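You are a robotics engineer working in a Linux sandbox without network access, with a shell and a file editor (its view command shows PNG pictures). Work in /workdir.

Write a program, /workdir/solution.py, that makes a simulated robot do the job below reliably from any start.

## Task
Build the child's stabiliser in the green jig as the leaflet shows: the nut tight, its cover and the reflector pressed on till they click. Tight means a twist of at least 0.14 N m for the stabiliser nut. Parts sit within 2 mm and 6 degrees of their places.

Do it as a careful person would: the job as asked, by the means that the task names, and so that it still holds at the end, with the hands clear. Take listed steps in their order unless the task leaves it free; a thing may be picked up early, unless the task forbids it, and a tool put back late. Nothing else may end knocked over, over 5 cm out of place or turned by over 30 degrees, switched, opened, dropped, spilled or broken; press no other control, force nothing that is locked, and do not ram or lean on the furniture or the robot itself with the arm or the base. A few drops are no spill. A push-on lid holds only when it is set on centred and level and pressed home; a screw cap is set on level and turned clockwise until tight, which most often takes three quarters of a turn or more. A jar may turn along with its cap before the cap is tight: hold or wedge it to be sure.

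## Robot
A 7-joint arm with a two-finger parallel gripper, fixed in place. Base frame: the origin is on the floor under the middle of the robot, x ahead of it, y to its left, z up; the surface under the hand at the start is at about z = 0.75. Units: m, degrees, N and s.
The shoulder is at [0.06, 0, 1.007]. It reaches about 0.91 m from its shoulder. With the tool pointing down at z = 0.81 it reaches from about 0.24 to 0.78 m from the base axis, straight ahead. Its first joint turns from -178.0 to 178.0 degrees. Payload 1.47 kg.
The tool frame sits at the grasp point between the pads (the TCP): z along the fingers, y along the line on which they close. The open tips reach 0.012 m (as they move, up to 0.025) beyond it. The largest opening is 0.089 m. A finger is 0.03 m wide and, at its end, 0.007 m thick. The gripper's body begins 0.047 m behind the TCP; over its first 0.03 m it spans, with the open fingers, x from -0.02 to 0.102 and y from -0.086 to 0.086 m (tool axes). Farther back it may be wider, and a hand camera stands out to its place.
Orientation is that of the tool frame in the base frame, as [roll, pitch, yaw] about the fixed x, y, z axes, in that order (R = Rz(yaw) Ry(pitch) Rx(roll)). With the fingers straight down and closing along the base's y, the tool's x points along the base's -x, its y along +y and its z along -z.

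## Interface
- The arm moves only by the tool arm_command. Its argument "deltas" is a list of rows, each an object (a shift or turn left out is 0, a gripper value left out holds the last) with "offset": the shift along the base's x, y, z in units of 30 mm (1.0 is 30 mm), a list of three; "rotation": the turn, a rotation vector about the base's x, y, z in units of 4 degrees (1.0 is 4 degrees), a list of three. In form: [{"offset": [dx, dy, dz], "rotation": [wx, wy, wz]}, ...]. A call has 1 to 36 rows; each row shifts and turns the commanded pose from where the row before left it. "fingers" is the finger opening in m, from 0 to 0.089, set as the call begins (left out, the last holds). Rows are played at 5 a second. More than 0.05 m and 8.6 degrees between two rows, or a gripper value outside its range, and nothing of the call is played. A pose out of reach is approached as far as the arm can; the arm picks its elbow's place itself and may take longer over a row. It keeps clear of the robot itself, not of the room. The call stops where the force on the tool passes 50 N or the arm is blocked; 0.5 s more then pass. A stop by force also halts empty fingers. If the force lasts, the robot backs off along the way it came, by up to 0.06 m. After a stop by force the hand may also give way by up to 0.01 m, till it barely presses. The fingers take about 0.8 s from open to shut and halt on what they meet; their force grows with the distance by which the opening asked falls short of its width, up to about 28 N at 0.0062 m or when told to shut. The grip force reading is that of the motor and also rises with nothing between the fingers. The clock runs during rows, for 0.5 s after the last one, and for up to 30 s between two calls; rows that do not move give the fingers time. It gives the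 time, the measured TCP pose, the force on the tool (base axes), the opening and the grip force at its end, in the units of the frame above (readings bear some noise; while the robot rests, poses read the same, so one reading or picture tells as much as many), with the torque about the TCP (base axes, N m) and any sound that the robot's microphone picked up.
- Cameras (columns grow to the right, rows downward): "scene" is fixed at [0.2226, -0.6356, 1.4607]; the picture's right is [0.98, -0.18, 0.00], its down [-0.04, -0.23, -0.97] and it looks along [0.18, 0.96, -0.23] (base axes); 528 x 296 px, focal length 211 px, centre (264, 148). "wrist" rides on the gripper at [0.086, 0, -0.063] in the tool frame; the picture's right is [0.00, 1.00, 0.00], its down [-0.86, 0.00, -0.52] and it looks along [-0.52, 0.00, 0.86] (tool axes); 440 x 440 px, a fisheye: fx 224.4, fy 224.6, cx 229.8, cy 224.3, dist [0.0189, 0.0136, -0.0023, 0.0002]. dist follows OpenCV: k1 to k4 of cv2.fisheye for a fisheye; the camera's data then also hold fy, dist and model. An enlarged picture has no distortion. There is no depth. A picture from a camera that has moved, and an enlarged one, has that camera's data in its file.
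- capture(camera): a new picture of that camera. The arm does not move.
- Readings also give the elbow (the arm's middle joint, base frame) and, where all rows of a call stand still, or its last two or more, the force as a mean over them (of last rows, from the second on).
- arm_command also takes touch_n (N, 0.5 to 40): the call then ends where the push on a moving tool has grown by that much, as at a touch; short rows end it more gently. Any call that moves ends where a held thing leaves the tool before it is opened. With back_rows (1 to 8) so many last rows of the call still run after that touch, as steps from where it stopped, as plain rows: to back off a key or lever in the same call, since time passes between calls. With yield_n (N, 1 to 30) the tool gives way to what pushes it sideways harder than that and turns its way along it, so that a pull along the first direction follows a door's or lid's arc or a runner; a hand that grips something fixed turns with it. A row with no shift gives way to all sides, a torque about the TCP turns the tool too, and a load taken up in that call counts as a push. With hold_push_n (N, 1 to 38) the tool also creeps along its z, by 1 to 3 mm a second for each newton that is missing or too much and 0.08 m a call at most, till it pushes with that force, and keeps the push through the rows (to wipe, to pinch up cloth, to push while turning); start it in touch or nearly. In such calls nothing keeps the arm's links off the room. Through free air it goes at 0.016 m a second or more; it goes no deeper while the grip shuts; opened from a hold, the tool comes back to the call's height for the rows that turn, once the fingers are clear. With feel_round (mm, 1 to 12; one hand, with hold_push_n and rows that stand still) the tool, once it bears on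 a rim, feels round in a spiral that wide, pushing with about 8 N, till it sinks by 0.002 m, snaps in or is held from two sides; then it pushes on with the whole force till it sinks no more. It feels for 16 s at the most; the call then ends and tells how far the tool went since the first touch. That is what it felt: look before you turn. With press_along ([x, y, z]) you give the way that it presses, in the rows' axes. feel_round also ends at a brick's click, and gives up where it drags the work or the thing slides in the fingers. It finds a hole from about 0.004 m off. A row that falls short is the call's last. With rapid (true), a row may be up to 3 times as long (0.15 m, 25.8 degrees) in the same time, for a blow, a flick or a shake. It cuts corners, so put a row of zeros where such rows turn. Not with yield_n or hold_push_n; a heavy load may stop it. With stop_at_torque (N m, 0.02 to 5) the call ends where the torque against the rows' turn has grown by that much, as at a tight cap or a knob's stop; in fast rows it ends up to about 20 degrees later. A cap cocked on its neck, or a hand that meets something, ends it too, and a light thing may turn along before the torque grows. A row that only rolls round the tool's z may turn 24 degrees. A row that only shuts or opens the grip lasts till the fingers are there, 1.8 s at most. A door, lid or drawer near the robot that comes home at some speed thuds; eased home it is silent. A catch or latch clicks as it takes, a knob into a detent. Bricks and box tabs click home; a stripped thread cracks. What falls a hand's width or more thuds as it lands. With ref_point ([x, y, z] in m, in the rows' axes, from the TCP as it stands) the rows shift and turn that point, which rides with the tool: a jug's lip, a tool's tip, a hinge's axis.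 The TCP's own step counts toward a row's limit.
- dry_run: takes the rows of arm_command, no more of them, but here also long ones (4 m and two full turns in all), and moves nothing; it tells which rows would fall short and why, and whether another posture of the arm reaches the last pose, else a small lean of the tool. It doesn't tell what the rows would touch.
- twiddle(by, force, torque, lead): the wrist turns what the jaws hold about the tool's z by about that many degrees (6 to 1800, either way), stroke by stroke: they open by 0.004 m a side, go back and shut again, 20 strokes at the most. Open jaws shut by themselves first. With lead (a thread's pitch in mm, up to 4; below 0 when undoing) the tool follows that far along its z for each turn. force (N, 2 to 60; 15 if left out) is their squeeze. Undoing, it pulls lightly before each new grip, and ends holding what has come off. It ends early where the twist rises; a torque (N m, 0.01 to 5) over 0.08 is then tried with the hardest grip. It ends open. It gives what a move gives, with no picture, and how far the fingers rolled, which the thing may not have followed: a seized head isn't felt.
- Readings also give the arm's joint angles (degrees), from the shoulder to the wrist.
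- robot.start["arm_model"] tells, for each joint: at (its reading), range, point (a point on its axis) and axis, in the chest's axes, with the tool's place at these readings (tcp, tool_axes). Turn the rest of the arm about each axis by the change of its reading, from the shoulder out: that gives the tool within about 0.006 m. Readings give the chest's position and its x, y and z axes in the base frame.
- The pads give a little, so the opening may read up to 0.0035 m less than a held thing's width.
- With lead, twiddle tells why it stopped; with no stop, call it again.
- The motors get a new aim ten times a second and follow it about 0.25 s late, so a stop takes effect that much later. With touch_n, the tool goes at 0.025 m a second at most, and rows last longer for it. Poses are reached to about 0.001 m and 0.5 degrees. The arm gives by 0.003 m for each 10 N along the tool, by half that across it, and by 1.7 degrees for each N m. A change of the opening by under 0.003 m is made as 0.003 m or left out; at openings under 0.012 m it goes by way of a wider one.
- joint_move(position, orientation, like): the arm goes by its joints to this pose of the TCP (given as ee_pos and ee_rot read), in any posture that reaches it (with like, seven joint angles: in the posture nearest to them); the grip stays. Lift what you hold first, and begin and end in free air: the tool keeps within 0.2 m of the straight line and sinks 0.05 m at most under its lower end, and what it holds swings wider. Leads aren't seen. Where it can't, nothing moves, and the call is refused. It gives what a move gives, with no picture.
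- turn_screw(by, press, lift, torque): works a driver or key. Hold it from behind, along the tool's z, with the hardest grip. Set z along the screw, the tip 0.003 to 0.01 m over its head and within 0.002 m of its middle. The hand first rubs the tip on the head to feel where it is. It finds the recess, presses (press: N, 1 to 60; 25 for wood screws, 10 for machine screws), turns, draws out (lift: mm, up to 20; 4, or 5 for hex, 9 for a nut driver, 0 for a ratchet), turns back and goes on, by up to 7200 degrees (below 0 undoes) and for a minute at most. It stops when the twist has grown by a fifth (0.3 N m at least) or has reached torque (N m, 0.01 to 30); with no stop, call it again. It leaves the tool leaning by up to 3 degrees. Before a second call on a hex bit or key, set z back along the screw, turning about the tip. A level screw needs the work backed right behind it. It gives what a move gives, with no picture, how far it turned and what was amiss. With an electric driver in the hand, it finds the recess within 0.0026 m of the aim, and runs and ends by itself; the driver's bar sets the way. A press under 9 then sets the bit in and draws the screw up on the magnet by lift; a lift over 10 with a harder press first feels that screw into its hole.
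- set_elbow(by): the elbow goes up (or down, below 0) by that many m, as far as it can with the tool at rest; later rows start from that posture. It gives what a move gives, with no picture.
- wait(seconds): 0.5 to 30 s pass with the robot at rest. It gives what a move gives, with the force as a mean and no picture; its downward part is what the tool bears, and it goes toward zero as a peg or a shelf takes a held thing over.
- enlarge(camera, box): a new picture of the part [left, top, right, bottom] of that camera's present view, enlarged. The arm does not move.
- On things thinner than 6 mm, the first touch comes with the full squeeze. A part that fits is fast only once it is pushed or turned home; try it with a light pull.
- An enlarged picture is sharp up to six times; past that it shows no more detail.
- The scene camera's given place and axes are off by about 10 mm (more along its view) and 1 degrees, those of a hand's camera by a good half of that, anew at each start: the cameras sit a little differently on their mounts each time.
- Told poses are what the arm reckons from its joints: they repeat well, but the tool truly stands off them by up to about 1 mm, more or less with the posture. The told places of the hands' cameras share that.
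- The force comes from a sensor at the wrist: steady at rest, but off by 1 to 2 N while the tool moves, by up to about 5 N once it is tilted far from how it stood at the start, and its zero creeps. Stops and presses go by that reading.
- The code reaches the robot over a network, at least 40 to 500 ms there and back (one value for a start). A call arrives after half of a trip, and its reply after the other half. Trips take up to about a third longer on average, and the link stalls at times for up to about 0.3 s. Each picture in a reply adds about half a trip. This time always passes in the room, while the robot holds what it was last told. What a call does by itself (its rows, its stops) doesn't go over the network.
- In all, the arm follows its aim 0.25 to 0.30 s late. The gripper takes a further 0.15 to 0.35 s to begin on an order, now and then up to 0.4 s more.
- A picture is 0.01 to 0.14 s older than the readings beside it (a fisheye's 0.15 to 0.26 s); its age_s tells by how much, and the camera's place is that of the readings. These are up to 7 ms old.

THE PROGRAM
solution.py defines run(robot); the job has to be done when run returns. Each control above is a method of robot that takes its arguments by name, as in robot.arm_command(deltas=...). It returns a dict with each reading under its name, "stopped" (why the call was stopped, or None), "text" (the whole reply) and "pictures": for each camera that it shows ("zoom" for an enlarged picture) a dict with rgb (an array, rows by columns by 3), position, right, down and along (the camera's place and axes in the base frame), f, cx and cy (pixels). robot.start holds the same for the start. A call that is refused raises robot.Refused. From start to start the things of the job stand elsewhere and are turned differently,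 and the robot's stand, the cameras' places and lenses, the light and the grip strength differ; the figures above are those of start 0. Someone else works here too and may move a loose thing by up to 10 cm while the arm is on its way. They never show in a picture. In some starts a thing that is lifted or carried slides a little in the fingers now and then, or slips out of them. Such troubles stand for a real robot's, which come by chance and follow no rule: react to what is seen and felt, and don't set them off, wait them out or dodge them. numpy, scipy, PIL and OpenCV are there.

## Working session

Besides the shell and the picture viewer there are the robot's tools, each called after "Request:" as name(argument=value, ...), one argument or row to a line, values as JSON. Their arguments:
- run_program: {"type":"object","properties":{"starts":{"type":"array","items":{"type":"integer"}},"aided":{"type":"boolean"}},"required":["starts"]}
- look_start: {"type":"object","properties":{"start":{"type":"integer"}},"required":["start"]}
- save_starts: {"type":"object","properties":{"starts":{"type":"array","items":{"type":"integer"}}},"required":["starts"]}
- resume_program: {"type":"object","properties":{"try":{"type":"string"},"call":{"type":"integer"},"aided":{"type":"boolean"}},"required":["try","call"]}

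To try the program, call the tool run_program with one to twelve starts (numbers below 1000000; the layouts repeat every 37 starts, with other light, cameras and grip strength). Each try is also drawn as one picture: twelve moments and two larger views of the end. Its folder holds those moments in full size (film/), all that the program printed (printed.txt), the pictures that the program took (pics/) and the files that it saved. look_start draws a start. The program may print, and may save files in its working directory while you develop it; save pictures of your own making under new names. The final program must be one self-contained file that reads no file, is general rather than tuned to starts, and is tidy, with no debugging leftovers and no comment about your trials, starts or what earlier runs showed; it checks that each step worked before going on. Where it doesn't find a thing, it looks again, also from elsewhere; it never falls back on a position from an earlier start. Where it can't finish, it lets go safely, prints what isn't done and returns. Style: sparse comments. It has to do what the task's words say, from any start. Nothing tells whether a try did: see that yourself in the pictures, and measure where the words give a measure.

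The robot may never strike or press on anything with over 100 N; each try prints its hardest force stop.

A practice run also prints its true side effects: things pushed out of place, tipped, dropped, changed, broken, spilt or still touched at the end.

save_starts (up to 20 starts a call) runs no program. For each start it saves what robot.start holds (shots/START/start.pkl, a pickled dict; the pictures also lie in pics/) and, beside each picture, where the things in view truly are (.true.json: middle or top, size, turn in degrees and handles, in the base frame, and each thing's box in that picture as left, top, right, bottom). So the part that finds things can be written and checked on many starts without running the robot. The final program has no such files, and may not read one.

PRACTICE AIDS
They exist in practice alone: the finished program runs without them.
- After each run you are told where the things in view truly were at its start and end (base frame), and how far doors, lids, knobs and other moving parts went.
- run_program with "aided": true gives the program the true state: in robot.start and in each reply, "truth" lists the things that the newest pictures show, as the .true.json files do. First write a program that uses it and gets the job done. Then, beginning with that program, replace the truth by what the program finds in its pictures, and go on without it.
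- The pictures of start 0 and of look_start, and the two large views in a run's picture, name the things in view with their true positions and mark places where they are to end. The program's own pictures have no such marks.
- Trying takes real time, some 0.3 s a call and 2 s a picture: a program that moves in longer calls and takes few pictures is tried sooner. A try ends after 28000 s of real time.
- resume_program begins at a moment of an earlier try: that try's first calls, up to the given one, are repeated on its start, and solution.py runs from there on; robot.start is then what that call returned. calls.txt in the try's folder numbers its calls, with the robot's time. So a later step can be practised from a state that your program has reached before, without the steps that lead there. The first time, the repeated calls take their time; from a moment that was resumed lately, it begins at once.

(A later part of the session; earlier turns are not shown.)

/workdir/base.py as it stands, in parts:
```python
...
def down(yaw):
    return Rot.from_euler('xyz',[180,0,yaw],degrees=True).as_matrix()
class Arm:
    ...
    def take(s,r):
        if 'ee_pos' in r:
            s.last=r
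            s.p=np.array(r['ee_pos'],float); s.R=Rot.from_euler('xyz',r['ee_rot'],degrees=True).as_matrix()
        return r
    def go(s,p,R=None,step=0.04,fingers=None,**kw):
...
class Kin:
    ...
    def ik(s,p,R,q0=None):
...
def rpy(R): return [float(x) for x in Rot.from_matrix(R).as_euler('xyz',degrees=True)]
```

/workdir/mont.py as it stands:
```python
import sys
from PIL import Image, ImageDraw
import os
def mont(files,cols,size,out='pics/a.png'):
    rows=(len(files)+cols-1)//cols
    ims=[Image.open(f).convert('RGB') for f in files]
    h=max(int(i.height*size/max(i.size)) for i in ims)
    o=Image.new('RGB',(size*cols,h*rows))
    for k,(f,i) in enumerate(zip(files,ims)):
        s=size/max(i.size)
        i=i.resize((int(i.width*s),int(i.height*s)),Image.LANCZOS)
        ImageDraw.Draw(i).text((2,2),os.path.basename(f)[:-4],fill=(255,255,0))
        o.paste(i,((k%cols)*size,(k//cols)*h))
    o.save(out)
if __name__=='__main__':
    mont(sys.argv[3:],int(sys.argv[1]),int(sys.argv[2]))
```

Request:
run_program(
  starts=[3],
)

```text
start 3: the program ran to its end; ended at 23 s after 20 calls; force stops 0; side effects: none; picture: runs/004_start3/film.png
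truly, at the start (base frame, m): stabiliser axle bolt middle [0.051, 0.67, 0.782], turned -110.0 degrees; brass wheel bush middle [0.333, 0.47, 0.767], turned -19.0 degrees; pink stabiliser wheel middle [0.181, 0.765, 0.766], turned 166.0 degrees; white stabiliser leg middle [0.544, 0.252, 0.79], turned -45.0 degrees; stabiliser nut middle [0.242, 0.517, 0.754], turned -164.0 degrees; black nut cover middle [0.162, 0.525, 0.759], turned -88.0 degrees
truly, at the end (base frame, m): brass wheel bush middle [0.333, 0.47, 0.767], turned -19.0 degrees; pink stabiliser wheel middle [0.181, 0.765, 0.766], turned 166.0 degrees; stabiliser washer middle [0.463, 0.215, 0.771], turned -62.0 degrees; white stabiliser leg middle [0.544, 0.252, 0.79], turned -45.0 degrees; stabiliser washer middle [0.484, 0.175, 0.771], turned -62.0 degrees; stabiliser nut middle [0.242, 0.517, 0.754], turned -164.0 degrees; round orange reflector middle [0.645, 0.374, 0.757], turned -112.0 degrees; washer peg board middle [0.463, 0.215, 0.762], turned -62.0 degrees; leg rest middle [0.54, 0.256, 0.778], turned -45.0 degrees; reflector rest middle [0.601, 0.29, 0.756], turned -45.0 degrees; hand brush middle [0.707, 0.212, 0.789], turned 50.0 degrees
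[ 1.38842852e-02 -1.40960710e+01  3.27524887e-03  1.34599112e+02
  2.90149746e-02  5.94801260e+01  9.59220671e+01]
time: 4.3
ee_pos: [0.45, 0.0001, 0.9502]
ee_rot: [180.0, 0.0, -95.8]
wrist_force: [-0.5, 0.3, 0.2]
ft_torque: [-0.04, -0.08, -0.01]
finger_gap: 0.0889
grasp_force: 0.1
joint angles: [-0.2, -14.1, 0.2, 134.6, 0.1, 59.5, 95.8]
elbow: [0.04, -0.0003, 1.304]
chest position: [0.0, -0.0001, 1.0069]
chest axes: [[1.0, 0.0, 0.0], [0.0, 1.0, 0.0], [0.0, 0.0, 1.0]]
[ 1.38842852e-02 -1.40960710e+01  3.27524887e-03  1.34599112e+02
  2.90149746e-02  5.94801260e+01  9.59220671e+01]
time: 7.1
ee_pos: [0.4503, 0.0002, 0.9501]
ee_rot: [180.0, 0.1, -95.8]
wrist_force: [-0.5, 0.2, 0.1]
ft_torque: [-0.03, -0.07, 0.0]
finger_gap: 0.0889
grasp_force: 0.1
joint angles: [-0.2, -14.0, 0.2, 134.5, 0.1, 59.5, 95.7]
elbow: [0.04, -0.0003, 1.304]
chest position: [0.0, -0.0001, 1.0069]
chest axes: [[1.0, 0.0, 0.0], [0.0, 1.0, 0.0], [0.0, 0.0, 1.0]]
[ 1.94816437e-02 -1.40945152e+01  5.36179607e-03  1.34590202e+02
  1.64086618e-02  5.95202807e+01  5.93609333e+00]
time: 12.4
ee_pos: [0.4502, 0.0001, 0.95]
ee_rot: [179.7, 0.0, -6.0]
wrist_force: [-0.5, 0.1, -0.1]
ft_torque: [-0.01, -0.07, 0.0]
finger_gap: 0.0299
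grasp_force: 0.0
joint angles: [0.4, -14.0, -0.2, 134.5, -0.4, 59.6, 6.3]
elbow: [0.04, -0.0003, 1.304]
chest position: [0.0, -0.0001, 1.0069]
chest axes: [[1.0, 0.0, 0.0], [0.0, 1.0, 0.0], [0.0, 0.0, 1.0]]
[ 2.27384119e-02 -1.41058165e+01  1.76121405e-03  1.34603400e+02
 -2.26764641e-02  5.95070231e+01 -8.40443076e+01]
time: 16.9
ee_pos: [0.4501, -0.0004, 0.95]
ee_rot: [-179.9, 0.2, 84.1]
wrist_force: [-0.3, 0.3, -0.1]
ft_torque: [-0.04, -0.06, 0.0]
finger_gap: 0.0299
grasp_force: 0.1
joint angles: [1.0, -14.0, -0.9, 134.5, -0.5, 59.6, -83.7]
elbow: [0.04, -0.0009, 1.3039]
chest position: [0.0, -0.0001, 1.0069]
chest axes: [[1.0, 0.0, 0.0], [0.0, 1.0, 0.0], [0.0, 0.0, 1.0]]
[ 2.27384119e-02 -1.41058165e+01  1.76121405e-03  1.34603400e+02
 -2.26764641e-02  5.95070231e+01 -8.40443076e+01]
time: 20.1
ee_pos: [0.4501, -0.0004, 0.95]
ee_rot: [-179.9, 0.2, 84.1]
wrist_force: [-0.4, 0.4, -0.2]
ft_torque: [-0.05, -0.07, 0.0]
finger_gap: 0.0
grasp_force: 22.4
joint angles: [1.0, -14.0, -0.9, 134.5, -0.5, 59.6, -83.7]
elbow: [0.04, -0.0009, 1.3039]
chest position: [0.0, -0.0001, 1.0069]
chest axes: [[1.0, 0.0, 0.0], [0.0, 1.0, 0.0], [0.0, 0.0, 1.0]]
```

```bash
cd /workdir; python3 - <<'EOF'
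import pickle,numpy as np,cv2
L=pickle.load(open('runs/004_start3/log.pkl','rb'))
out=[]
for k in (0,2,4,8):
    p,R,r=L[k]; c=r['pictures']['zoom']
    im=cv2.resize(c['rgb'],None,fx=2,fy=2,interpolation=cv2.INTER_CUBIC)
    def pr(P):
        d=p+R@np.array(P)-c['position']; return (int(2*(c['cx']+c['f']*d@c['right']/(d@c['along']))),int(2*(c['cy']+c['f']*d@c['down']/(d@c['along']))))
    for z in (0,-0.05,-0.1,-0.15,-0.2):
        for t in np.arange(-0.1,0.101,0.05):
            cv2.circle(im,pr([t,0,z] if k==4 else [0,t,z]),3,(0,255,0),-1)
    out.append(im[:,228:828])
cv2.imwrite('pics/a.png',np.vstack([np.hstack(out[:2]),np.hstack(out[2:])])[...,::-1])
EOF
```

```text
(no output)
```

View /workdir/pics/a.png

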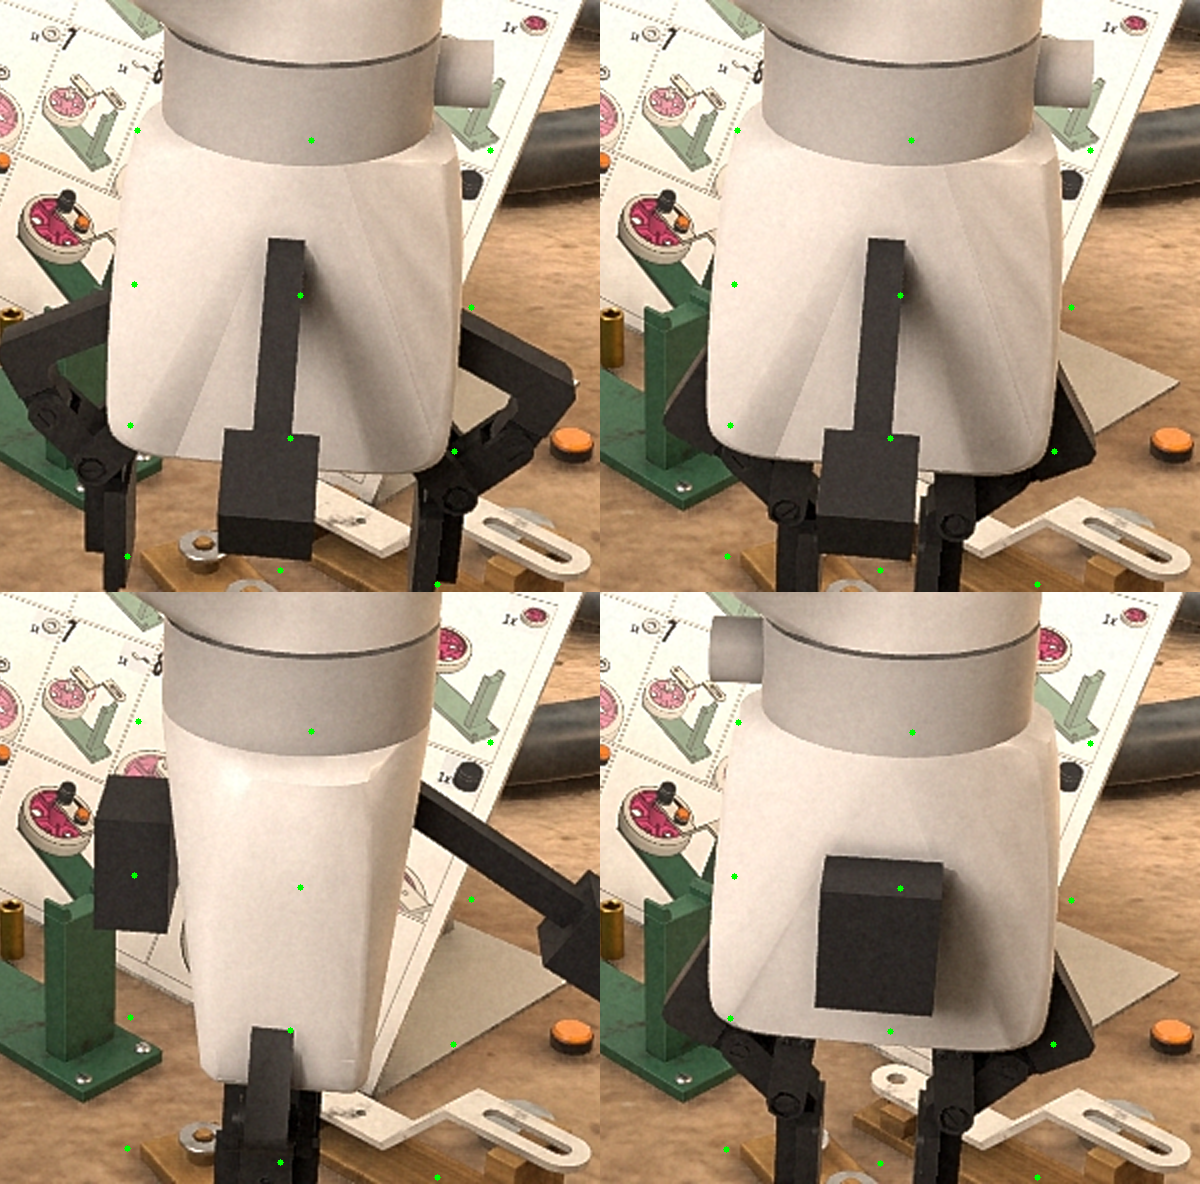

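```bash
cd /workdir; cat > t3.py <<'EOF'
def run(robot):
    a=Arm(robot); K=Kin(robot.start)
    log=[]; truth={}
    def note(r):
        for t in r.get('truth',[]): truth[(t['name'],tuple(t['centre']))]=t
    note(robot.start)
    w=robot.start['pictures']['wrist']
    Cr=a.R.T@np.c_[w['right'],w['down'],w['along']]; Cp=a.R.T@(w['position']-a.p)
    wh=[t for t in truth.values() if 'pink' in t['name']][0]['centre']
    az0=45 if wh[1]>0 else -45
    for az,rad in ((az0+25,0.62),(az0,0.5),(az0-30,0.65)):
        R=Rot.from_euler('z',az,degrees=True).as_matrix()@Rot.from_euler('y',-31,degrees=True).as_matrix()@down(0)
        cam=np.array([0.06+rad*np.cos(np.radians(az)),rad*np.sin(np.radians(az)),1.17])
        P=cam-R@Cp
        q=K.ik(P,R)
        r=a.take(robot.joint_move(position=list(P),orientation=rpy(R),like=list(q)))
        a.take(robot.wait(seconds=0.5))
        r=robot.capture(camera='wrist'); log.append((a.p,a.R,r)); note(r)
        r=robot.enlarge(camera='wrist',box=[130,110,330,310]); log.append((a.p,a.R,r)); note(r)
    pickle.dump((log,list(truth.values())),open('log.pkl','wb'))
EOF
cat base.py t3.py > solution.py
```

```text
(no output)
```

Request:
run_program(
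  starts=[1,2,3,4,6,13,15,16,18,19],
  aided=true,
)

```text
start 1: the program ran to its end; ended at 12 s after 12 calls; force stops 0; side effects: none; picture: runs/005_start1/film.png
truly, at the start (base frame, m): stabiliser axle bolt middle [0.245, 0.682, 0.782], turned -150.0 degrees; brass wheel bush middle [0.49, 0.337, 0.767], turned -85.0 degrees; pink stabiliser wheel middle [0.338, 0.782, 0.766], turned -37.0 degrees; white stabiliser leg middle [0.701, 0.295, 0.79], turned -50.0 degrees; black nut cover middle [0.249, 0.602, 0.759], turned 150.0 degrees
truly, at the end (base frame, m): stabiliser axle bolt middle [0.245, 0.682, 0.782], turned -150.0 degrees; stabiliser washer middle [0.619, 0.255, 0.771], turned -37.0 degrees; pink stabiliser wheel middle [0.338, 0.782, 0.766], turned -37.0 degrees; stabiliser washer middle [0.655, 0.228, 0.771], turned -37.0 degrees; white stabiliser leg middle [0.701, 0.295, 0.79], turned -50.0 degrees; stabiliser washer middle [0.691, 0.201, 0.771], turned -37.0 degrees; stabiliser nut middle [0.55, 0.457, 0.754], turned 81.0 degrees; black nut cover middle [0.249, 0.602, 0.759], turned 150.0 degrees; round orange reflector middle [0.624, 0.386, 0.757], turned -45.0 degrees; washer peg board middle [0.655, 0.228, 0.762], turned -37.0 degrees; leg rest middle [0.697, 0.299, 0.778], turned -50.0 degrees; reflector rest middle [0.778, 0.325, 0.756], turned -45.0 degrees; hand brush middle [0.884, 0.248, 0.789], turned 50.0 degrees

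start 2: the program ran to its end; ended at 12 s after 12 calls; force stops 0; side effects: none; picture: runs/005_start2/film.png
truly, at the start (base frame, m): stabiliser axle bolt middle [0.325, 0.552, 0.782], turned -26.0 degrees; stabiliser washer middle [0.579, 0.141, 0.771], turned -53.0 degrees; brass wheel bush middle [0.378, 0.607, 0.767], turned 52.0 degrees; pink stabiliser wheel middle [0.244, 0.706, 0.766], turned 43.0 degrees; stabiliser washer middle [0.606, 0.105, 0.771], turned -53.0 degrees; white stabiliser leg middle [0.677, 0.168, 0.79], turned -55.0 degrees; stabiliser washer middle [0.634, 0.069, 0.771], turned -53.0 degrees; stabiliser nut middle [0.318, 0.487, 0.754], turned 50.0 degrees; black nut cover middle [0.421, 0.274, 0.759], turned 119.0 degrees; washer peg board middle [0.606, 0.105, 0.762], turned -53.0 degrees
truly, at the end (base frame, m): stabiliser axle bolt middle [0.325, 0.552, 0.782], turned -26.0 degrees; stabiliser washer middle [0.579, 0.141, 0.771], turned -53.0 degrees; pink stabiliser wheel middle [0.244, 0.706, 0.766], turned 43.0 degrees; stabiliser washer middle [0.606, 0.105, 0.771], turned -53.0 degrees; white stabiliser leg middle [0.677, 0.168, 0.79], turned -55.0 degrees; stabiliser washer middle [0.634, 0.069, 0.771], turned -53.0 degrees; stabiliser nut middle [0.318, 0.487, 0.754], turned 50.0 degrees; black nut cover middle [0.421, 0.274, 0.759], turned 119.0 degrees; round orange reflector middle [0.56, 0.296, 0.758], turned -85.0 degrees; leg rest middle [0.674, 0.172, 0.778], turned -55.0 degrees; washer peg board middle [0.606, 0.105, 0.762], turned -53.0 degrees; reflector rest middle [0.743, 0.219, 0.756], turned -45.0 degrees; hand brush middle [0.849, 0.141, 0.789], turned 50.0 degrees;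 stabiliser leaflet middle [0.592, 0.464, 0.883], turned -45.0 degrees

start 3: the program ran to its end; ended at 10 s after 12 calls; force stops 0; side effects: none; picture: runs/005_start3/film.png
truly, at the start (base frame, m): stabiliser axle bolt middle [0.051, 0.67, 0.782], turned -110.0 degrees; brass wheel bush middle [0.333, 0.47, 0.767], turned -19.0 degrees; pink stabiliser wheel middle [0.181, 0.765, 0.766], turned 166.0 degrees; white stabiliser leg middle [0.544, 0.252, 0.79], turned -45.0 degrees; stabiliser nut middle [0.242, 0.517, 0.754], turned -164.0 degrees; black nut cover middle [0.162, 0.525, 0.759], turned -88.0 degrees
truly, at the end (base frame, m): stabiliser axle bolt middle [0.051, 0.67, 0.782], turned -110.0 degrees; stabiliser washer middle [0.442, 0.255, 0.771], turned -62.0 degrees; brass wheel bush middle [0.333, 0.47, 0.767], turned -19.0 degrees; pink stabiliser wheel middle [0.181, 0.765, 0.766], turned 166.0 degrees; stabiliser washer middle [0.463, 0.215, 0.771], turned -62.0 degrees; white stabiliser leg middle [0.544, 0.252, 0.79], turned -45.0 degrees; stabiliser washer middle [0.484, 0.175, 0.771], turned -62.0 degrees; stabiliser nut middle [0.242, 0.517, 0.754], turned -164.0 degrees; round orange reflector middle [0.645, 0.374, 0.757], turned -112.0 degrees; hand brush middle [0.707, 0.212, 0.789], turned 50.0 degrees; leg rest middle [0.54, 0.256, 0.778], turned -45.0 degrees; reflector rest middle [0.601, 0.29, 0.756], turned -45.0 degrees; washer peg board middle [0.463, 0.215, 0.762], turned -62.0 degrees; dustpan middle [0.884, -0.007, 0.782], turned 45.0 degrees

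start 4: the program ran to its end; ended at 12 s after 12 calls; force stops 0; side effects: none; picture: runs/005_start4/film.png
truly, at the start (base frame, m): stabiliser axle bolt middle [0.217, 0.735, 0.782], turned -33.0 degrees; stabiliser washer middle [0.596, 0.212, 0.771], turned -43.0 degrees; brass wheel bush middle [0.332, 0.538, 0.767], turned -13.0 degrees; pink stabiliser wheel middle [0.281, 0.638, 0.766], turned -132.0 degrees; stabiliser washer middle [0.629, 0.181, 0.771], turned -43.0 degrees; white stabiliser leg middle [0.646, 0.278, 0.79], turned -42.0 degrees; stabiliser washer middle [0.661, 0.15, 0.771], turned -43.0 degrees; stabiliser nut middle [0.334, 0.462, 0.754], turned -31.0 degrees; black nut cover middle [0.426, 0.343, 0.759], turned 152.0 degrees; washer peg board middle [0.629, 0.181, 0.762], turned -43.0 degrees
truly, at the end (base frame, m): stabiliser axle bolt middle [0.217, 0.735, 0.782], turned -33.0 degrees; stabiliser washer middle [0.596, 0.212, 0.771], turned -43.0 degrees; brass wheel bush middle [0.332, 0.538, 0.767], turned -13.0 degrees; pink stabiliser wheel middle [0.281, 0.638, 0.766], turned -132.0 degrees; stabiliser washer middle [0.629, 0.181, 0.771], turned -43.0 degrees; white stabiliser leg middle [0.646, 0.278, 0.79], turned -42.0 degrees; stabiliser washer middle [0.661, 0.15, 0.771], turned -43.0 degrees; stabiliser nut middle [0.334, 0.462, 0.754], turned -31.0 degrees; round orange reflector middle [0.789, 0.343, 0.757], turned -149.0 degrees; washer peg board middle [0.629, 0.181, 0.762], turned -43.0 degrees; leg rest middle [0.642, 0.282, 0.778], turned -42.0 degrees; reflector rest middle [0.743, 0.29, 0.756], turned -45.0 degrees; hand brush middle [0.849, 0.212, 0.789], turned 50.0 degrees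; stabiliser leaflet middle [0.592, 0.535, 0.883], turned -45.0 degrees

start 6: the program ran to its end; ended at 11 s after 12 calls; force stops 0; side effects: none; picture: runs/005_start6/film.png
truly, at the start (base frame, m): stabiliser axle bolt middle [0.606, -0.261, 0.782], turned 149.0 degrees; stabiliser washer middle [0.198, -0.604, 0.771], turned -132.0 degrees; brass wheel bush middle [0.479, -0.402, 0.767], turned -105.0 degrees; pink stabiliser wheel middle [0.7, -0.353, 0.766], turned -78.0 degrees; stabiliser washer middle [0.168, -0.638, 0.771], turned -132.0 degrees; white stabiliser leg middle [0.213, -0.714, 0.79], turned -137.0 degrees; stabiliser washer middle [0.138, -0.671, 0.771], turned -132.0 degrees; stabiliser nut middle [0.293, -0.507, 0.754], turned -4.0 degrees; black nut cover middle [0.373, -0.565, 0.759], turned 36.0 degrees; round orange reflector middle [0.237, -0.547, 0.757], turned -101.0 degrees
truly, at the end (base frame, m): stabiliser axle bolt middle [0.606, -0.261, 0.782], turned 149.0 degrees; stabiliser washer middle [0.198, -0.604, 0.771], turned -132.0 degrees; brass wheel bush middle [0.479, -0.402, 0.767], turned -105.0 degrees; pink stabiliser wheel middle [0.7, -0.353, 0.766], turned -78.0 degrees; stabiliser washer middle [0.168, -0.638, 0.771], turned -132.0 degrees; white stabiliser leg middle [0.213, -0.714, 0.79], turned -137.0 degrees; stabiliser washer middle [0.138, -0.671, 0.771], turned -132.0 degrees; stabiliser nut middle [0.293, -0.507, 0.754], turned -4.0 degrees; black nut cover middle [0.373, -0.565, 0.759], turned 36.0 degrees; round orange reflector middle [0.237, -0.547, 0.757], turned -101.0 degrees; washer peg board middle [0.168, -0.638, 0.762], turned -132.0 degrees; leg rest middle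 [0.217, -0.709, 0.778], turned -137.0 degrees; stabiliser leaflet middle [0.5, -0.627, 0.883], turned -135.0 degrees; reflector rest middle [0.255, -0.778, 0.756], turned -135.0 degrees; hand brush middle [0.177, -0.884, 0.789], turned -40.0 degrees

start 13: the program ran to its end; ended at 12 s after 12 calls; force stops 0; side effects: none; picture: runs/005_start13/film.png
truly, at the start (base frame, m): stabiliser axle bolt middle [0.431, 0.414, 0.782], turned 42.0 degrees; stabiliser washer middle [0.527, 0.315, 0.771], turned -35.0 degrees; brass wheel bush middle [0.354, 0.478, 0.767], turned -90.0 degrees; pink stabiliser wheel middle [0.211, 0.784, 0.766], turned -103.0 degrees; stabiliser washer middle [0.564, 0.289, 0.771], turned -35.0 degrees; white stabiliser leg middle [0.648, 0.341, 0.79], turned -54.0 degrees; stabiliser nut middle [0.395, 0.616, 0.754], turned -59.0 degrees; black nut cover middle [0.366, 0.725, 0.759], turned 17.0 degrees
truly, at the end (base frame, m): stabiliser axle bolt middle [0.431, 0.414, 0.782], turned 42.0 degrees; stabiliser washer middle [0.527, 0.315, 0.771], turned -35.0 degrees; brass wheel bush middle [0.354, 0.478, 0.767], turned -90.0 degrees; pink stabiliser wheel middle [0.211, 0.784, 0.766], turned -103.0 degrees; stabiliser washer middle [0.564, 0.289, 0.771], turned -35.0 degrees; white stabiliser leg middle [0.648, 0.341, 0.79], turned -54.0 degrees; stabiliser washer middle [0.601, 0.263, 0.771], turned -35.0 degrees; stabiliser nut middle [0.395, 0.616, 0.754], turned -59.0 degrees; black nut cover middle [0.366, 0.725, 0.759], turned 17.0 degrees; round orange reflector middle [0.821, 0.422, 0.757], turned -29.0 degrees; washer peg board middle [0.564, 0.289, 0.762], turned -35.0 degrees; leg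 rest middle [0.645, 0.346, 0.778], turned -54.0 degrees; hand brush middle [0.849, 0.283, 0.789], turned 50.0 degrees; reflector rest middle [0.743, 0.36, 0.756], turned -45.0 degrees

start 15: the program ran to its end; ended at 16 s after 12 calls; force stops 0; side effects: none; picture: runs/005_start15/film.png
truly, at the start (base frame, m): stabiliser axle bolt middle [0.029, 0.728, 0.782], turned -115.0 degrees; stabiliser washer middle [0.425, 0.284, 0.771], turned -39.0 degrees; brass wheel bush middle [0.349, 0.517, 0.767], turned 84.0 degrees; pink stabiliser wheel middle [0.229, 0.796, 0.766], turned -52.0 degrees; stabiliser washer middle [0.461, 0.255, 0.771], turned -39.0 degrees; white stabiliser leg middle [0.545, 0.279, 0.79], turned -47.0 degrees; stabiliser washer middle [0.496, 0.227, 0.771], turned -39.0 degrees; stabiliser nut middle [0.209, 0.627, 0.754], turned -29.0 degrees; black nut cover middle [0.156, 0.554, 0.759], turned -76.0 degrees; stabiliser leaflet middle [0.486, 0.57, 0.883], turned -45.0 degrees; washer peg board middle [0.461, 0.255, 0.762], turned -39.0 degrees; leg rest middle [0.541, 0.283, 0.778], turned -47.0 degrees
truly, at the end (base frame, m): stabiliser axle bolt middle [0.029, 0.728, 0.782], turned -115.0 degrees; stabiliser washer middle [0.425, 0.284, 0.771], turned -39.0 degrees; brass wheel bush middle [0.349, 0.517, 0.767], turned 84.0 degrees; pink stabiliser wheel middle [0.229, 0.796, 0.766], turned -52.0 degrees; stabiliser washer middle [0.461, 0.255, 0.771], turned -39.0 degrees; white stabiliser leg middle [0.545, 0.279, 0.79], turned -47.0 degrees; stabiliser washer middle [0.496, 0.227, 0.771], turned -39.0 degrees; stabiliser nut middle [0.209, 0.627, 0.754], turned -29.0 degrees; black nut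 cover middle [0.156, 0.554, 0.759], turned -76.0 degrees; round orange reflector middle [0.683, 0.397, 0.757], turned -4.0 degrees; hand brush middle [0.743, 0.248, 0.789], turned 50.0 degrees; leg rest middle [0.541, 0.283, 0.778], turned -47.0 degrees; reflector rest middle [0.636, 0.325, 0.756], turned -45.0 degrees; washer peg board middle [0.461, 0.255, 0.762], turned -39.0 degrees; dustpan middle [0.919, 0.028, 0.782], turned 45.0 degrees

start 16: the program ran to its end; ended at 11 s after 12 calls; force stops 0; side effects: none; picture: runs/005_start16/film.png
truly, at the start (base frame, m): stabiliser axle bolt middle [0.554, 0.299, 0.782], turned -103.0 degrees; stabiliser washer middle [0.619, 0.256, 0.771], turned -55.0 degrees; brass wheel bush middle [0.492, 0.314, 0.767], turned -13.0 degrees; pink stabiliser wheel middle [0.367, 0.803, 0.766], turned -9.0 degrees; stabiliser washer middle [0.644, 0.219, 0.771], turned -55.0 degrees; white stabiliser leg middle [0.669, 0.306, 0.79], turned -48.0 degrees; stabiliser washer middle [0.67, 0.182, 0.771], turned -55.0 degrees; stabiliser nut middle [0.38, 0.536, 0.754], turned 172.0 degrees; black nut cover middle [0.439, 0.416, 0.759], turned -142.0 degrees
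truly, at the end (base frame, m): stabiliser axle bolt middle [0.554, 0.299, 0.782], turned -103.0 degrees; stabiliser washer middle [0.619, 0.256, 0.771], turned -55.0 degrees; brass wheel bush middle [0.492, 0.314, 0.767], turned -13.0 degrees; pink stabiliser wheel middle [0.367, 0.803, 0.766], turned -9.0 degrees; stabiliser washer middle [0.644, 0.219, 0.771], turned -55.0 degrees; white stabiliser leg middle [0.669, 0.306, 0.79], turned -48.0 degrees; stabiliser washer middle [0.67, 0.182, 0.771], turned -55.0 degrees; stabiliser nut middle [0.38, 0.536, 0.754], turned 172.0 degrees; black nut cover middle [0.439, 0.416, 0.759], turned -142.0 degrees; round orange reflector middle [0.822, 0.398, 0.757], turned 150.0 degrees; washer peg board middle [0.644, 0.219, 0.762], turned -55.0 degrees; leg rest middle [0.665, 0.311, 0.778], turned -48.0 degrees; reflector rest middle [0.778, 0.325, 0.756], turned -45.0 degrees; hand brush middle [0.884, 0.248, 0.789], turned 50.0 degrees

start 18: the program ran to its end; ended at 14 s after 12 calls; force stops 0; side effects: none; picture: runs/005_start18/film.png
truly, at the start (base frame, m): stabiliser axle bolt middle [0.433, 0.2, 0.782], turned -127.0 degrees; stabiliser washer middle [0.556, 0.088, 0.771], turned -38.0 degrees; brass wheel bush middle [0.381, 0.387, 0.767], turned 134.0 degrees; pink stabiliser wheel middle [0.344, 0.598, 0.766], turned -97.0 degrees; stabiliser washer middle [0.591, 0.06, 0.771], turned -38.0 degrees; white stabiliser leg middle [0.663, 0.108, 0.79], turned -36.0 degrees; stabiliser washer middle [0.627, 0.032, 0.771], turned -38.0 degrees; stabiliser nut middle [0.335, 0.32, 0.754], turned -152.0 degrees; black nut cover middle [0.531, 0.271, 0.759], turned -62.0 degrees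; stabiliser leaflet middle [0.592, 0.394, 0.883], turned -45.0 degrees; washer peg board middle [0.591, 0.06, 0.762], turned -38.0 degrees; leg rest middle [0.658, 0.111, 0.778], turned -36.0 degrees; reflector rest middle [0.742, 0.148, 0.756], turned -45.0 degrees
truly, at the end (base frame, m): stabiliser axle bolt middle [0.433, 0.2, 0.782], turned -127.0 degrees; stabiliser washer middle [0.556, 0.088, 0.771], turned -38.0 degrees; pink stabiliser wheel middle [0.344, 0.598, 0.766], turned -97.0 degrees; stabiliser washer middle [0.591, 0.06, 0.771], turned -38.0 degrees; white stabiliser leg middle [0.663, 0.108, 0.79], turned -36.0 degrees; stabiliser washer middle [0.627, 0.032, 0.771], turned -38.0 degrees; stabiliser nut middle [0.335, 0.32, 0.754], turned -152.0 degrees; black nut cover middle [0.531, 0.271, 0.759], turned -62.0 degrees; round orange reflector middle [0.561, 0.203, 0.758], turned -156.0 degrees; leg rest middle [0.658, 0.111, 0.778], turned -36.0 degrees; reflector rest middle [0.742, 0.148, 0.756], turned -45.0 degrees; washer peg board middle [0.591, 0.06, 0.762], turned -38.0 degrees; stabiliser leaflet middle [0.592, 0.394, 0.883], turned -45.0 degrees; hand brush middle [0.849, 0.071, 0.789], turned 50.0 degrees

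start 19: the program ran to its end; ended at 12 s after 12 calls; force stops 0; side effects: none; picture: runs/005_start19/film.png
truly, at the start (base frame, m): stabiliser axle bolt middle [0.407, 0.557, 0.782], turned 22.0 degrees; stabiliser washer middle [0.588, 0.255, 0.771], turned -37.0 degrees; brass wheel bush middle [0.329, 0.5, 0.767], turned -134.0 degrees; pink stabiliser wheel middle [0.403, 0.738, 0.766], turned 131.0 degrees; stabiliser washer middle [0.623, 0.228, 0.771], turned -37.0 degrees; white stabiliser leg middle [0.717, 0.282, 0.79], turned -46.0 degrees; stabiliser washer middle [0.659, 0.2, 0.771], turned -37.0 degrees; stabiliser nut middle [0.508, 0.366, 0.754], turned 51.0 degrees; black nut cover middle [0.403, 0.491, 0.759], turned -71.0 degrees; round orange reflector middle [0.854, 0.317, 0.757], turned -148.0 degrees; washer peg board middle [0.623, 0.228, 0.762], turned -37.0 degrees
truly, at the end (base frame, m): stabiliser axle bolt middle [0.407, 0.557, 0.782], turned 22.0 degrees; stabiliser washer middle [0.588, 0.255, 0.771], turned -37.0 degrees; brass wheel bush middle [0.329, 0.5, 0.767], turned -134.0 degrees; pink stabiliser wheel middle [0.403, 0.738, 0.766], turned 131.0 degrees; stabiliser washer middle [0.623, 0.228, 0.771], turned -37.0 degrees; white stabiliser leg middle [0.717, 0.282, 0.79], turned -46.0 degrees; stabiliser washer middle [0.659, 0.2, 0.771], turned -37.0 degrees; black nut cover middle [0.403, 0.491, 0.759], turned -71.0 degrees; round orange reflector middle [0.854, 0.317, 0.757], turned -148.0 degrees; washer peg board middle [0.623, 0.228, 0.762], turned -37.0 degrees; leg rest middle [0.713, 0.286, 0.778], turned -46.0 degrees; reflector rest middle [0.813, 0.29, 0.756], turned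 -45.0 degrees; hand brush middle [0.919, 0.212, 0.789], turned 50.0 degrees; stabiliser leaflet middle [0.662, 0.535, 0.883], turned -45.0 degrees
```

```bash
cd /workdir; ls runs
```

```text
002_start0
003_start0
004_start3
005_start1
005_start13
005_start15
005_start16
005_start18
005_start19
005_start2
005_start3
005_start4
005_start6
```

```bash
cd /workdir; python3 - <<'EOF'
import pickle,numpy as np,glob
from mont import mont
fs=[]
for s in (1,2,3,4,6,13,15,16,18,19):
    log,T=pickle.load(open(f'runs/005_start{s}/log.pkl','rb'))
    rr=[t for t in T if t['name']=='reflector rest'][0]
    a=np.radians(rr['yaw']); u=np.array([np.cos(a),np.sin(a)]); v=np.array([-u[1],u[0]])
    o=np.array(rr['centre'][:2])
    out=f'{s:2d} sh({(np.array([.06,0])-o)@u*1e3:.0f},{(np.array([.06,0])-o)@v*1e3:.0f}) '
    for key in ('leaflet','bolt','bush','pink','stabiliser nut','cover','orange','white','peg board'):
        for t in T:
            if key in t['name']:
                c=np.array(t['centre'][:2]); out+=f"{key[-5:]}({(c-o)@u*1e3:.0f},{(c-o)@v*1e3:.0f})r{np.hypot(c[0]-.06,c[1])*100:.0f} "
                break
    print(out)
    if s in (3,13,16,19): fs+=sorted(glob.glob(f'runs/005_start{s}/pics/*_wrist.png'))[1:]
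print({t['name']:t['size'] for t in T})
mont(fs,3,440)
EOF
```

```text
 1 sh(-278,-738) aflet(-280,66)r80 bolt(-629,-124)r71 bush(-212,-195)r55 pink(-634,12)r83 r nut(-255,-68)r67 cover(-570,-178)r63 range(-152,-66)r68 white(-33,-76)r71 board(-18,-156)r64 
 2 sh(-328,-638) aflet(-280,66)r71 bolt(-531,-60)r61 bush(-532,16)r69 pink(-697,-8)r73 r nut(-490,-111)r55 cover(-267,-189)r45 range(-184,-75)r58 white(-11,-83)r64 board(-16,-177)r56 
 3 sh(-177,-588) aflet(-280,66)r66 bolt(-658,-120)r67 bush(-317,-62)r54 pink(-633,39)r77 r nut(-414,-93)r55 cover(-477,-144)r53 range(-28,91)r69 white(-13,-67)r55 board(-45,-151)r46 
 4 sh(-278,-688) aflet(-280,66)r75 bolt(-687,-57)r75 bush(-466,-115)r60 pink(-573,-81)r68 r nut(-411,-168)r54 cover(-262,-187)r50 range(-5,70)r81 white(-60,-77)r65 board(-4,-158)r60 
 6 sh(-412,-688) aflet(-280,66)r77 bolt(-614,-117)r61 bush(-424,-107)r58 pink(-615,14)r73 r nut(-218,-165)r56 cover(-234,-67)r65 range(-151,-176)r57 white(-16,-75)r73 board(-37,-161)r65 
13 sh(-228,-738) aflet(-281,67)r81 bolt(-259,-182)r56 bush(-359,-192)r56 pink(-676,-76)r80 r nut(-427,-65)r70 cover(-525,-8)r79 range(11,99)r87 white(-54,-81)r68 board(-76,-177)r58 
15 sh(-177,-637) aflet(-279,67)r71 bolt(-714,-144)r73 bush(-339,-67)r59 pink(-621,45)r81 r nut(-515,-88)r64 cover(-501,-177)r56 range(-18,84)r74 white(-32,-97)r56 board(-74,-173)r48 
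16 sh(-278,-738) aflet(-270,62)r80 bolt(-140,-177)r58 bush(-194,-210)r53 pink(-629,47)r86 r nut(-431,-132)r62 cover(-304,-175)r56 range(-21,83)r86 white(-64,-91)r68 board(-20,-170)r62 
18 sh(-378,-587) aflet(-280,68)r66 bolt(-255,-182)r42 bush(-424,-86)r50 pink(-600,37)r66 r nut(-409,-166)r42 cover(-236,-62)r54 range(-167,-89)r54 white(-28,-84)r61 board(-45,-169)r53 
19 sh(-327,-738) aflet(-280,66)r81 bolt(-476,-98)r66 bush(-491,-194)r57 pink(-607,27)r81 r nut(-269,-162)r58 cover(-432,-148)r60 range(10,48)r85 white(-62,-74)r71 board(-91,-178)r61 
{'stabiliser axle bolt': [0.017, 0.02, 0.065], 'stabiliser washer': [0.025, 0.024, 0.002], 'brass wheel bush': [0.015, 0.014, 0.034], 'pink stabiliser wheel': [0.116, 0.116, 0.033], 'white stabiliser leg': [0.178, 0.026, 0.04], 'stabiliser nut': [0.017, 0.02, 0.008], 'black nut cover': [0.026, 0.026, 0.018], 'round orange reflector': [0.023, 0.023, 0.015], 'washer peg board': [0.14, 0.044, 0.025], 'stabiliser leaflet': [0.42, 0.193, 0.265], 'leg rest': [0.16, 0.044, 0.056], 'reflector rest': [0.038, 0.038, 0.012], 'hand brush': [0.284, 0.036, 0.078]}
```

View /workdir/pics/a.png

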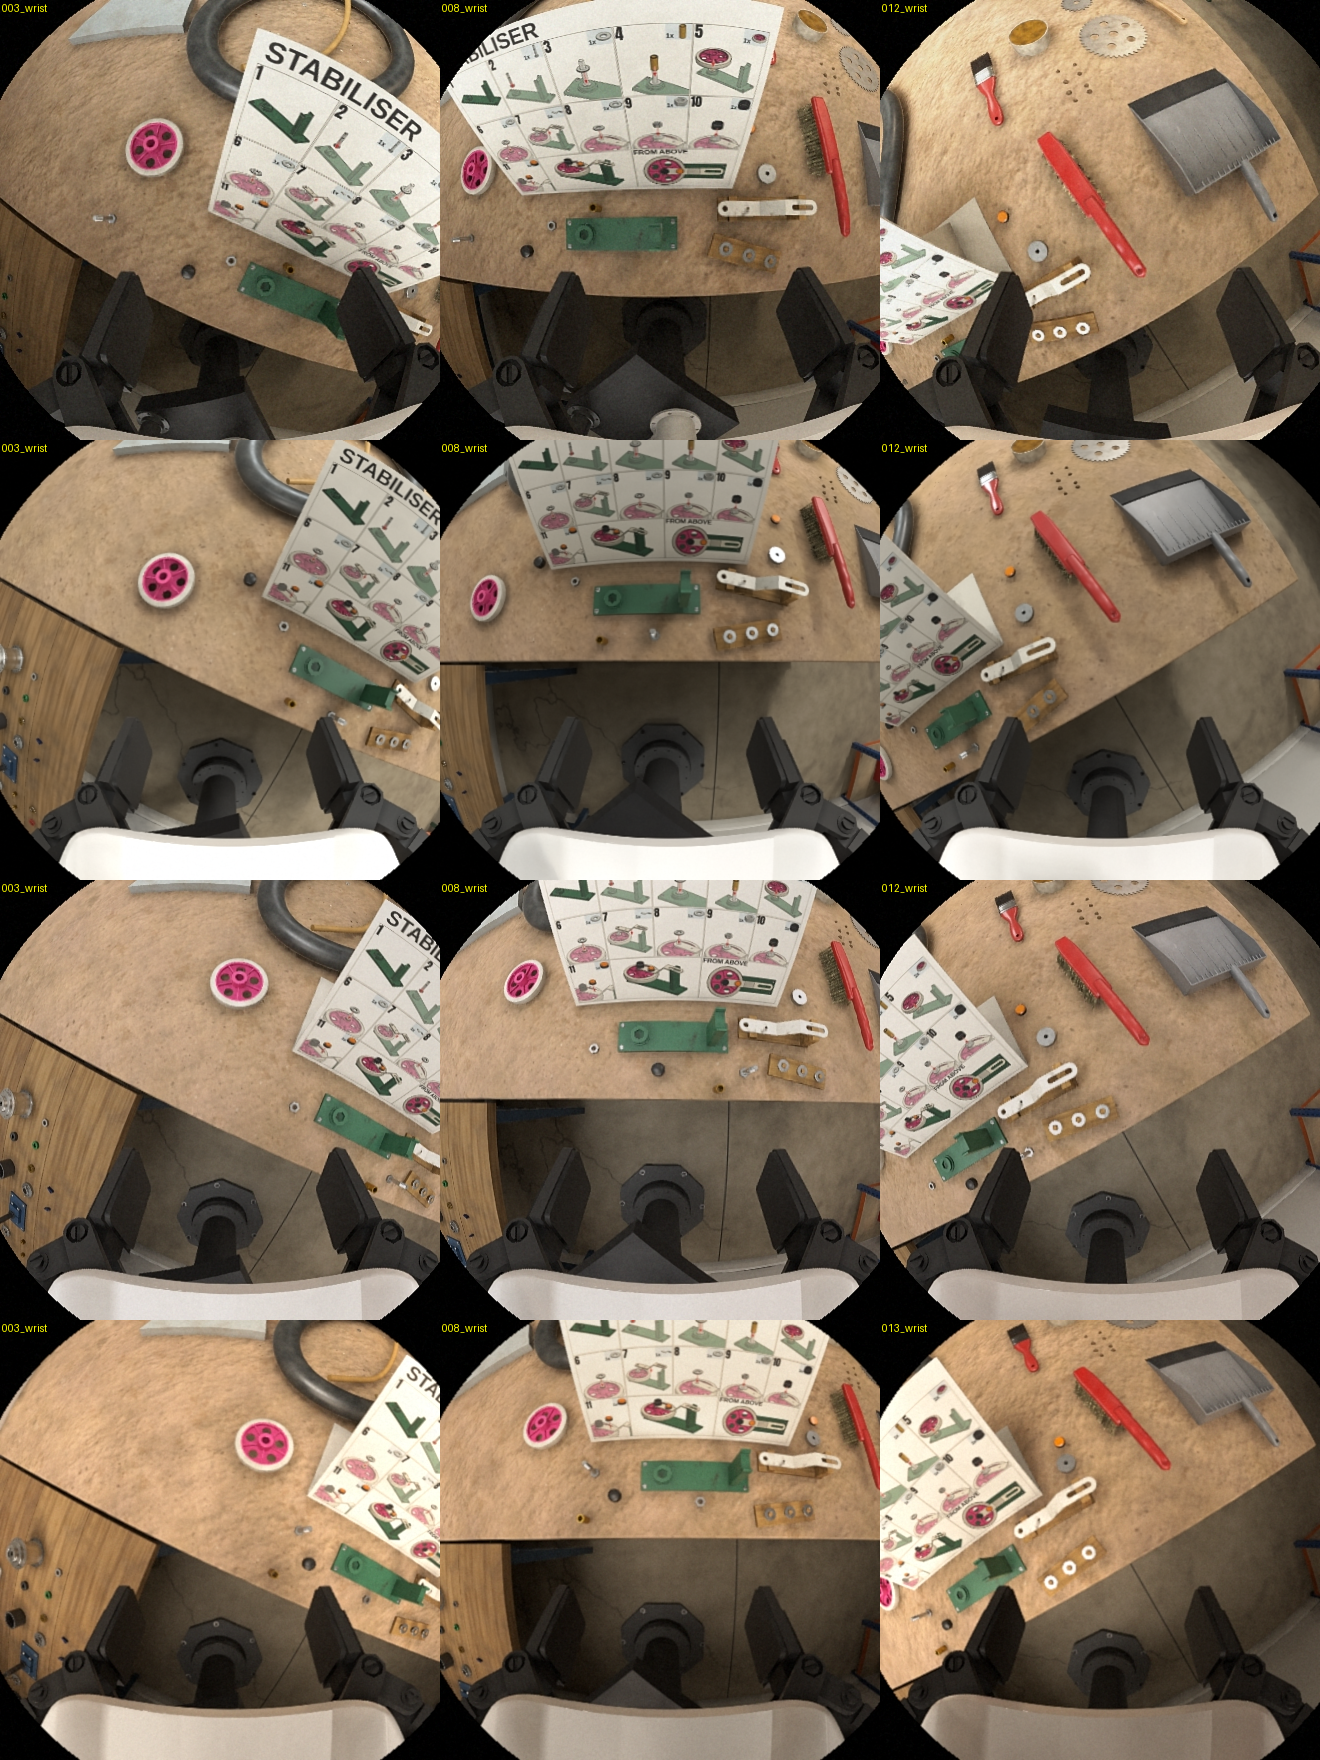

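```bash
cd /workdir; cat >> base.py <<'EOF'

class View:
    def __init__(s,pic):
        s.rgb=pic['rgb']; s.p0=np.array(pic['position'],float)
        U,_,V=np.linalg.svd(np.c_[pic['right'],pic['down'],pic['along']]); s.R0=U@V
        s.f=np.array([pic['f'],pic.get('fy',pic['f'])]); s.c=np.array([pic['cx'],pic['cy']]); s.dist=pic.get('dist')
        s.mount(np.zeros(6))
    def mount(s,m):
        s.p=s.p0+s.R0@m[:3]; s.R=s.R0@cv2.Rodrigues(np.array(m[3:6],float))[0]; return s
    def project(s,P):
        d=(np.asarray(P)-s.p)@s.R
        if s.dist is None: return d[...,:2]/d[...,2:]*s.f+s.c
        r=np.linalg.norm(d[...,:2],axis=-1,keepdims=True)+1e-12; t=np.arctan2(r,d[...,2:]); k=s.dist; t2=t*t
        return d[...,:2]/r*t*(1+t2*(k[0]+t2*(k[1]+t2*(k[2]+t2*k[3]))))*s.f+s.c
    def ray(s,px):
        n=(np.asarray(px,float)-s.c)/s.f
        if s.dist is None: d=np.concatenate([n,np.ones_like(n[...,:1])],-1)
        else:
            r=np.linalg.norm(n,axis=-1,keepdims=True)+1e-12; t=r; k=s.dist
            for _ in range(8): t2=t*t; t=r/(1+t2*(k[0]+t2*(k[1]+t2*(k[2]+t2*k[3]))))
            d=np.concatenate([n/r*np.sin(t),np.cos(t)],-1)
        return (d/np.linalg.norm(d,axis=-1,keepdims=True))@s.R.T
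    def on_plane(s,px,z):
        d=s.ray(px); return s.p+d*((z-s.p[2])/d[...,2:])
def tool(yaw,tilt=0):
    return Rot.from_euler('z',yaw,degrees=True).as_matrix()@Rot.from_euler('y',-tilt,degrees=True).as_matrix()@down(0)
EOF
cat > t4.py <<'EOF'
def run(robot):
    a=Arm(robot); K=Kin(robot.start)
    log=[]
    w=robot.start['pictures']['wrist']
    Cr=a.R.T@np.c_[w['right'],w['down'],w['along']]; Cp=a.R.T@(w['position']-a.p)
    def zoom(tag,P,half):
        v=View(dict(w,position=a.p+a.R@Cp,right=a.R@Cr[:,0],down=a.R@Cr[:,1],along=a.R@Cr[:,2]))
        x,y=v.project(np.array(P)); h=max(30,224*half/np.linalg.norm(P-v.p))
        r=robot.enlarge(camera='wrist',box=[x-h,y-h,x+h,y+h]); log.append((tag,a.last,r['pictures']['zoom']))
    def jm(P,R):
        q=K.ik(np.array(P),R)
        r=a.take(robot.joint_move(position=list(P),orientation=rpy(R),like=list(q)))
        a.take(robot.wait(seconds=0.5))
    def fish(tag):
        log.append((tag,a.last,robot.capture(camera='wrist')['pictures']['wrist']))
    u=np.array([1,-1,0])/2**.5; v=np.array([1,1,0])/2**.5; Z=np.array([0,0,1.])
    O=np.array([0.778,0.184,0])
    B=lambda x,y,z: O+x*1e-3*u+y*1e-3*v+z*Z
    S=B(-330,-110,0.77)
    jm(B(-330,-130,1.0),tool(135))
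    for P,yaw,tilt in ((B(-330,-110,0.92),135,0),(B(-330,-110,0.92),190,0),(B(-330,-130,0.92),90,0),(B(-330,-110,0.86),135,0),(B(-330,-110,0.86),180,0),
                       (B(-330,-110,0.93),135,25),(B(-330,-130,0.92),180,25),(B(-330,-130,0.94),135,-20),(B(-230,-130,0.95),135,0),(B(-230,-150,0.95),190,0),(B(-230,-170,0.95),-20,0),(B(-330,-170,0.95),-45,0)):
        jm(P,tool(yaw,tilt)); fish('jig'); zoom('sock',S,0.04); zoom('jig',B(-260,-110,0.78),0.11)
        zoom('post',B(-185,-110,0.85),0.035) if P@u>B(-300,0,0)@u else None
    jm(B(-330,-150,1.0),tool(135))
    for i in range(3):
        P=B(-330,-150,0.95)+i*0.01
        r=a.go(P,tool(135)); print(np.round((a.p-P)*1e3,1),r['ee_rot'])
        r=a.take(robot.wait(seconds=0.5)); print('  w',np.round((a.p-P)*1e3,1),r['ee_rot'])
        r=a.take(robot.arm_command(deltas=[{}])); print('  z',np.round((a.p-P)*1e3,1),r['ee_rot'])
    for i in range(6):
        r=a.take(robot.arm_command(deltas=[{'offset':[0.01,0,0]},{}])); print('  s',np.round((a.p-P)*1e3,1),r['ee_rot'])
    parts=dict(bolt=(0.354,0.504,0.782),bush=(0.424,0.278,0.767),wheel=(0.371,0.655,0.766),nut=(0.267,0.482,0.754),cover=(0.393,0.458,0.759),refl=(0.473,0.3,0.765),washer=(0.608,0.104,0.771),leg=(0.699,0.15,0.79))
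    for k,c in parts.items():
        c=np.array(c)
        half={'wheel':0.07,'leg':0.1,'bolt':0.04}.get(k,0.022)
        for yaw,dx,dz in ((180,0.07,0.11),(180,-0.01,0.09),(135,-0.05,0.08)):
            R=tool(yaw); P=c-R[:,0]*dx+Z*dz
            if k in('cover','refl','bush'): P[2]+=0.03
            if K.ik(P,R) is None: P=P-0.04*v
            if dx>0.05: jm(np.r_[P[:2],1.02],R) if K.ik(np.r_[P[:2],1.02],R) is not None else None
            jm(P,R); zoom(k,c,half)
            if k=='leg': zoom('legend',c-0.06*u,0.04)
    pickle.dump(log,open('log.pkl','wb'))
EOF
cat base.py t4.py > solution.py
```

```text
(no output)
```

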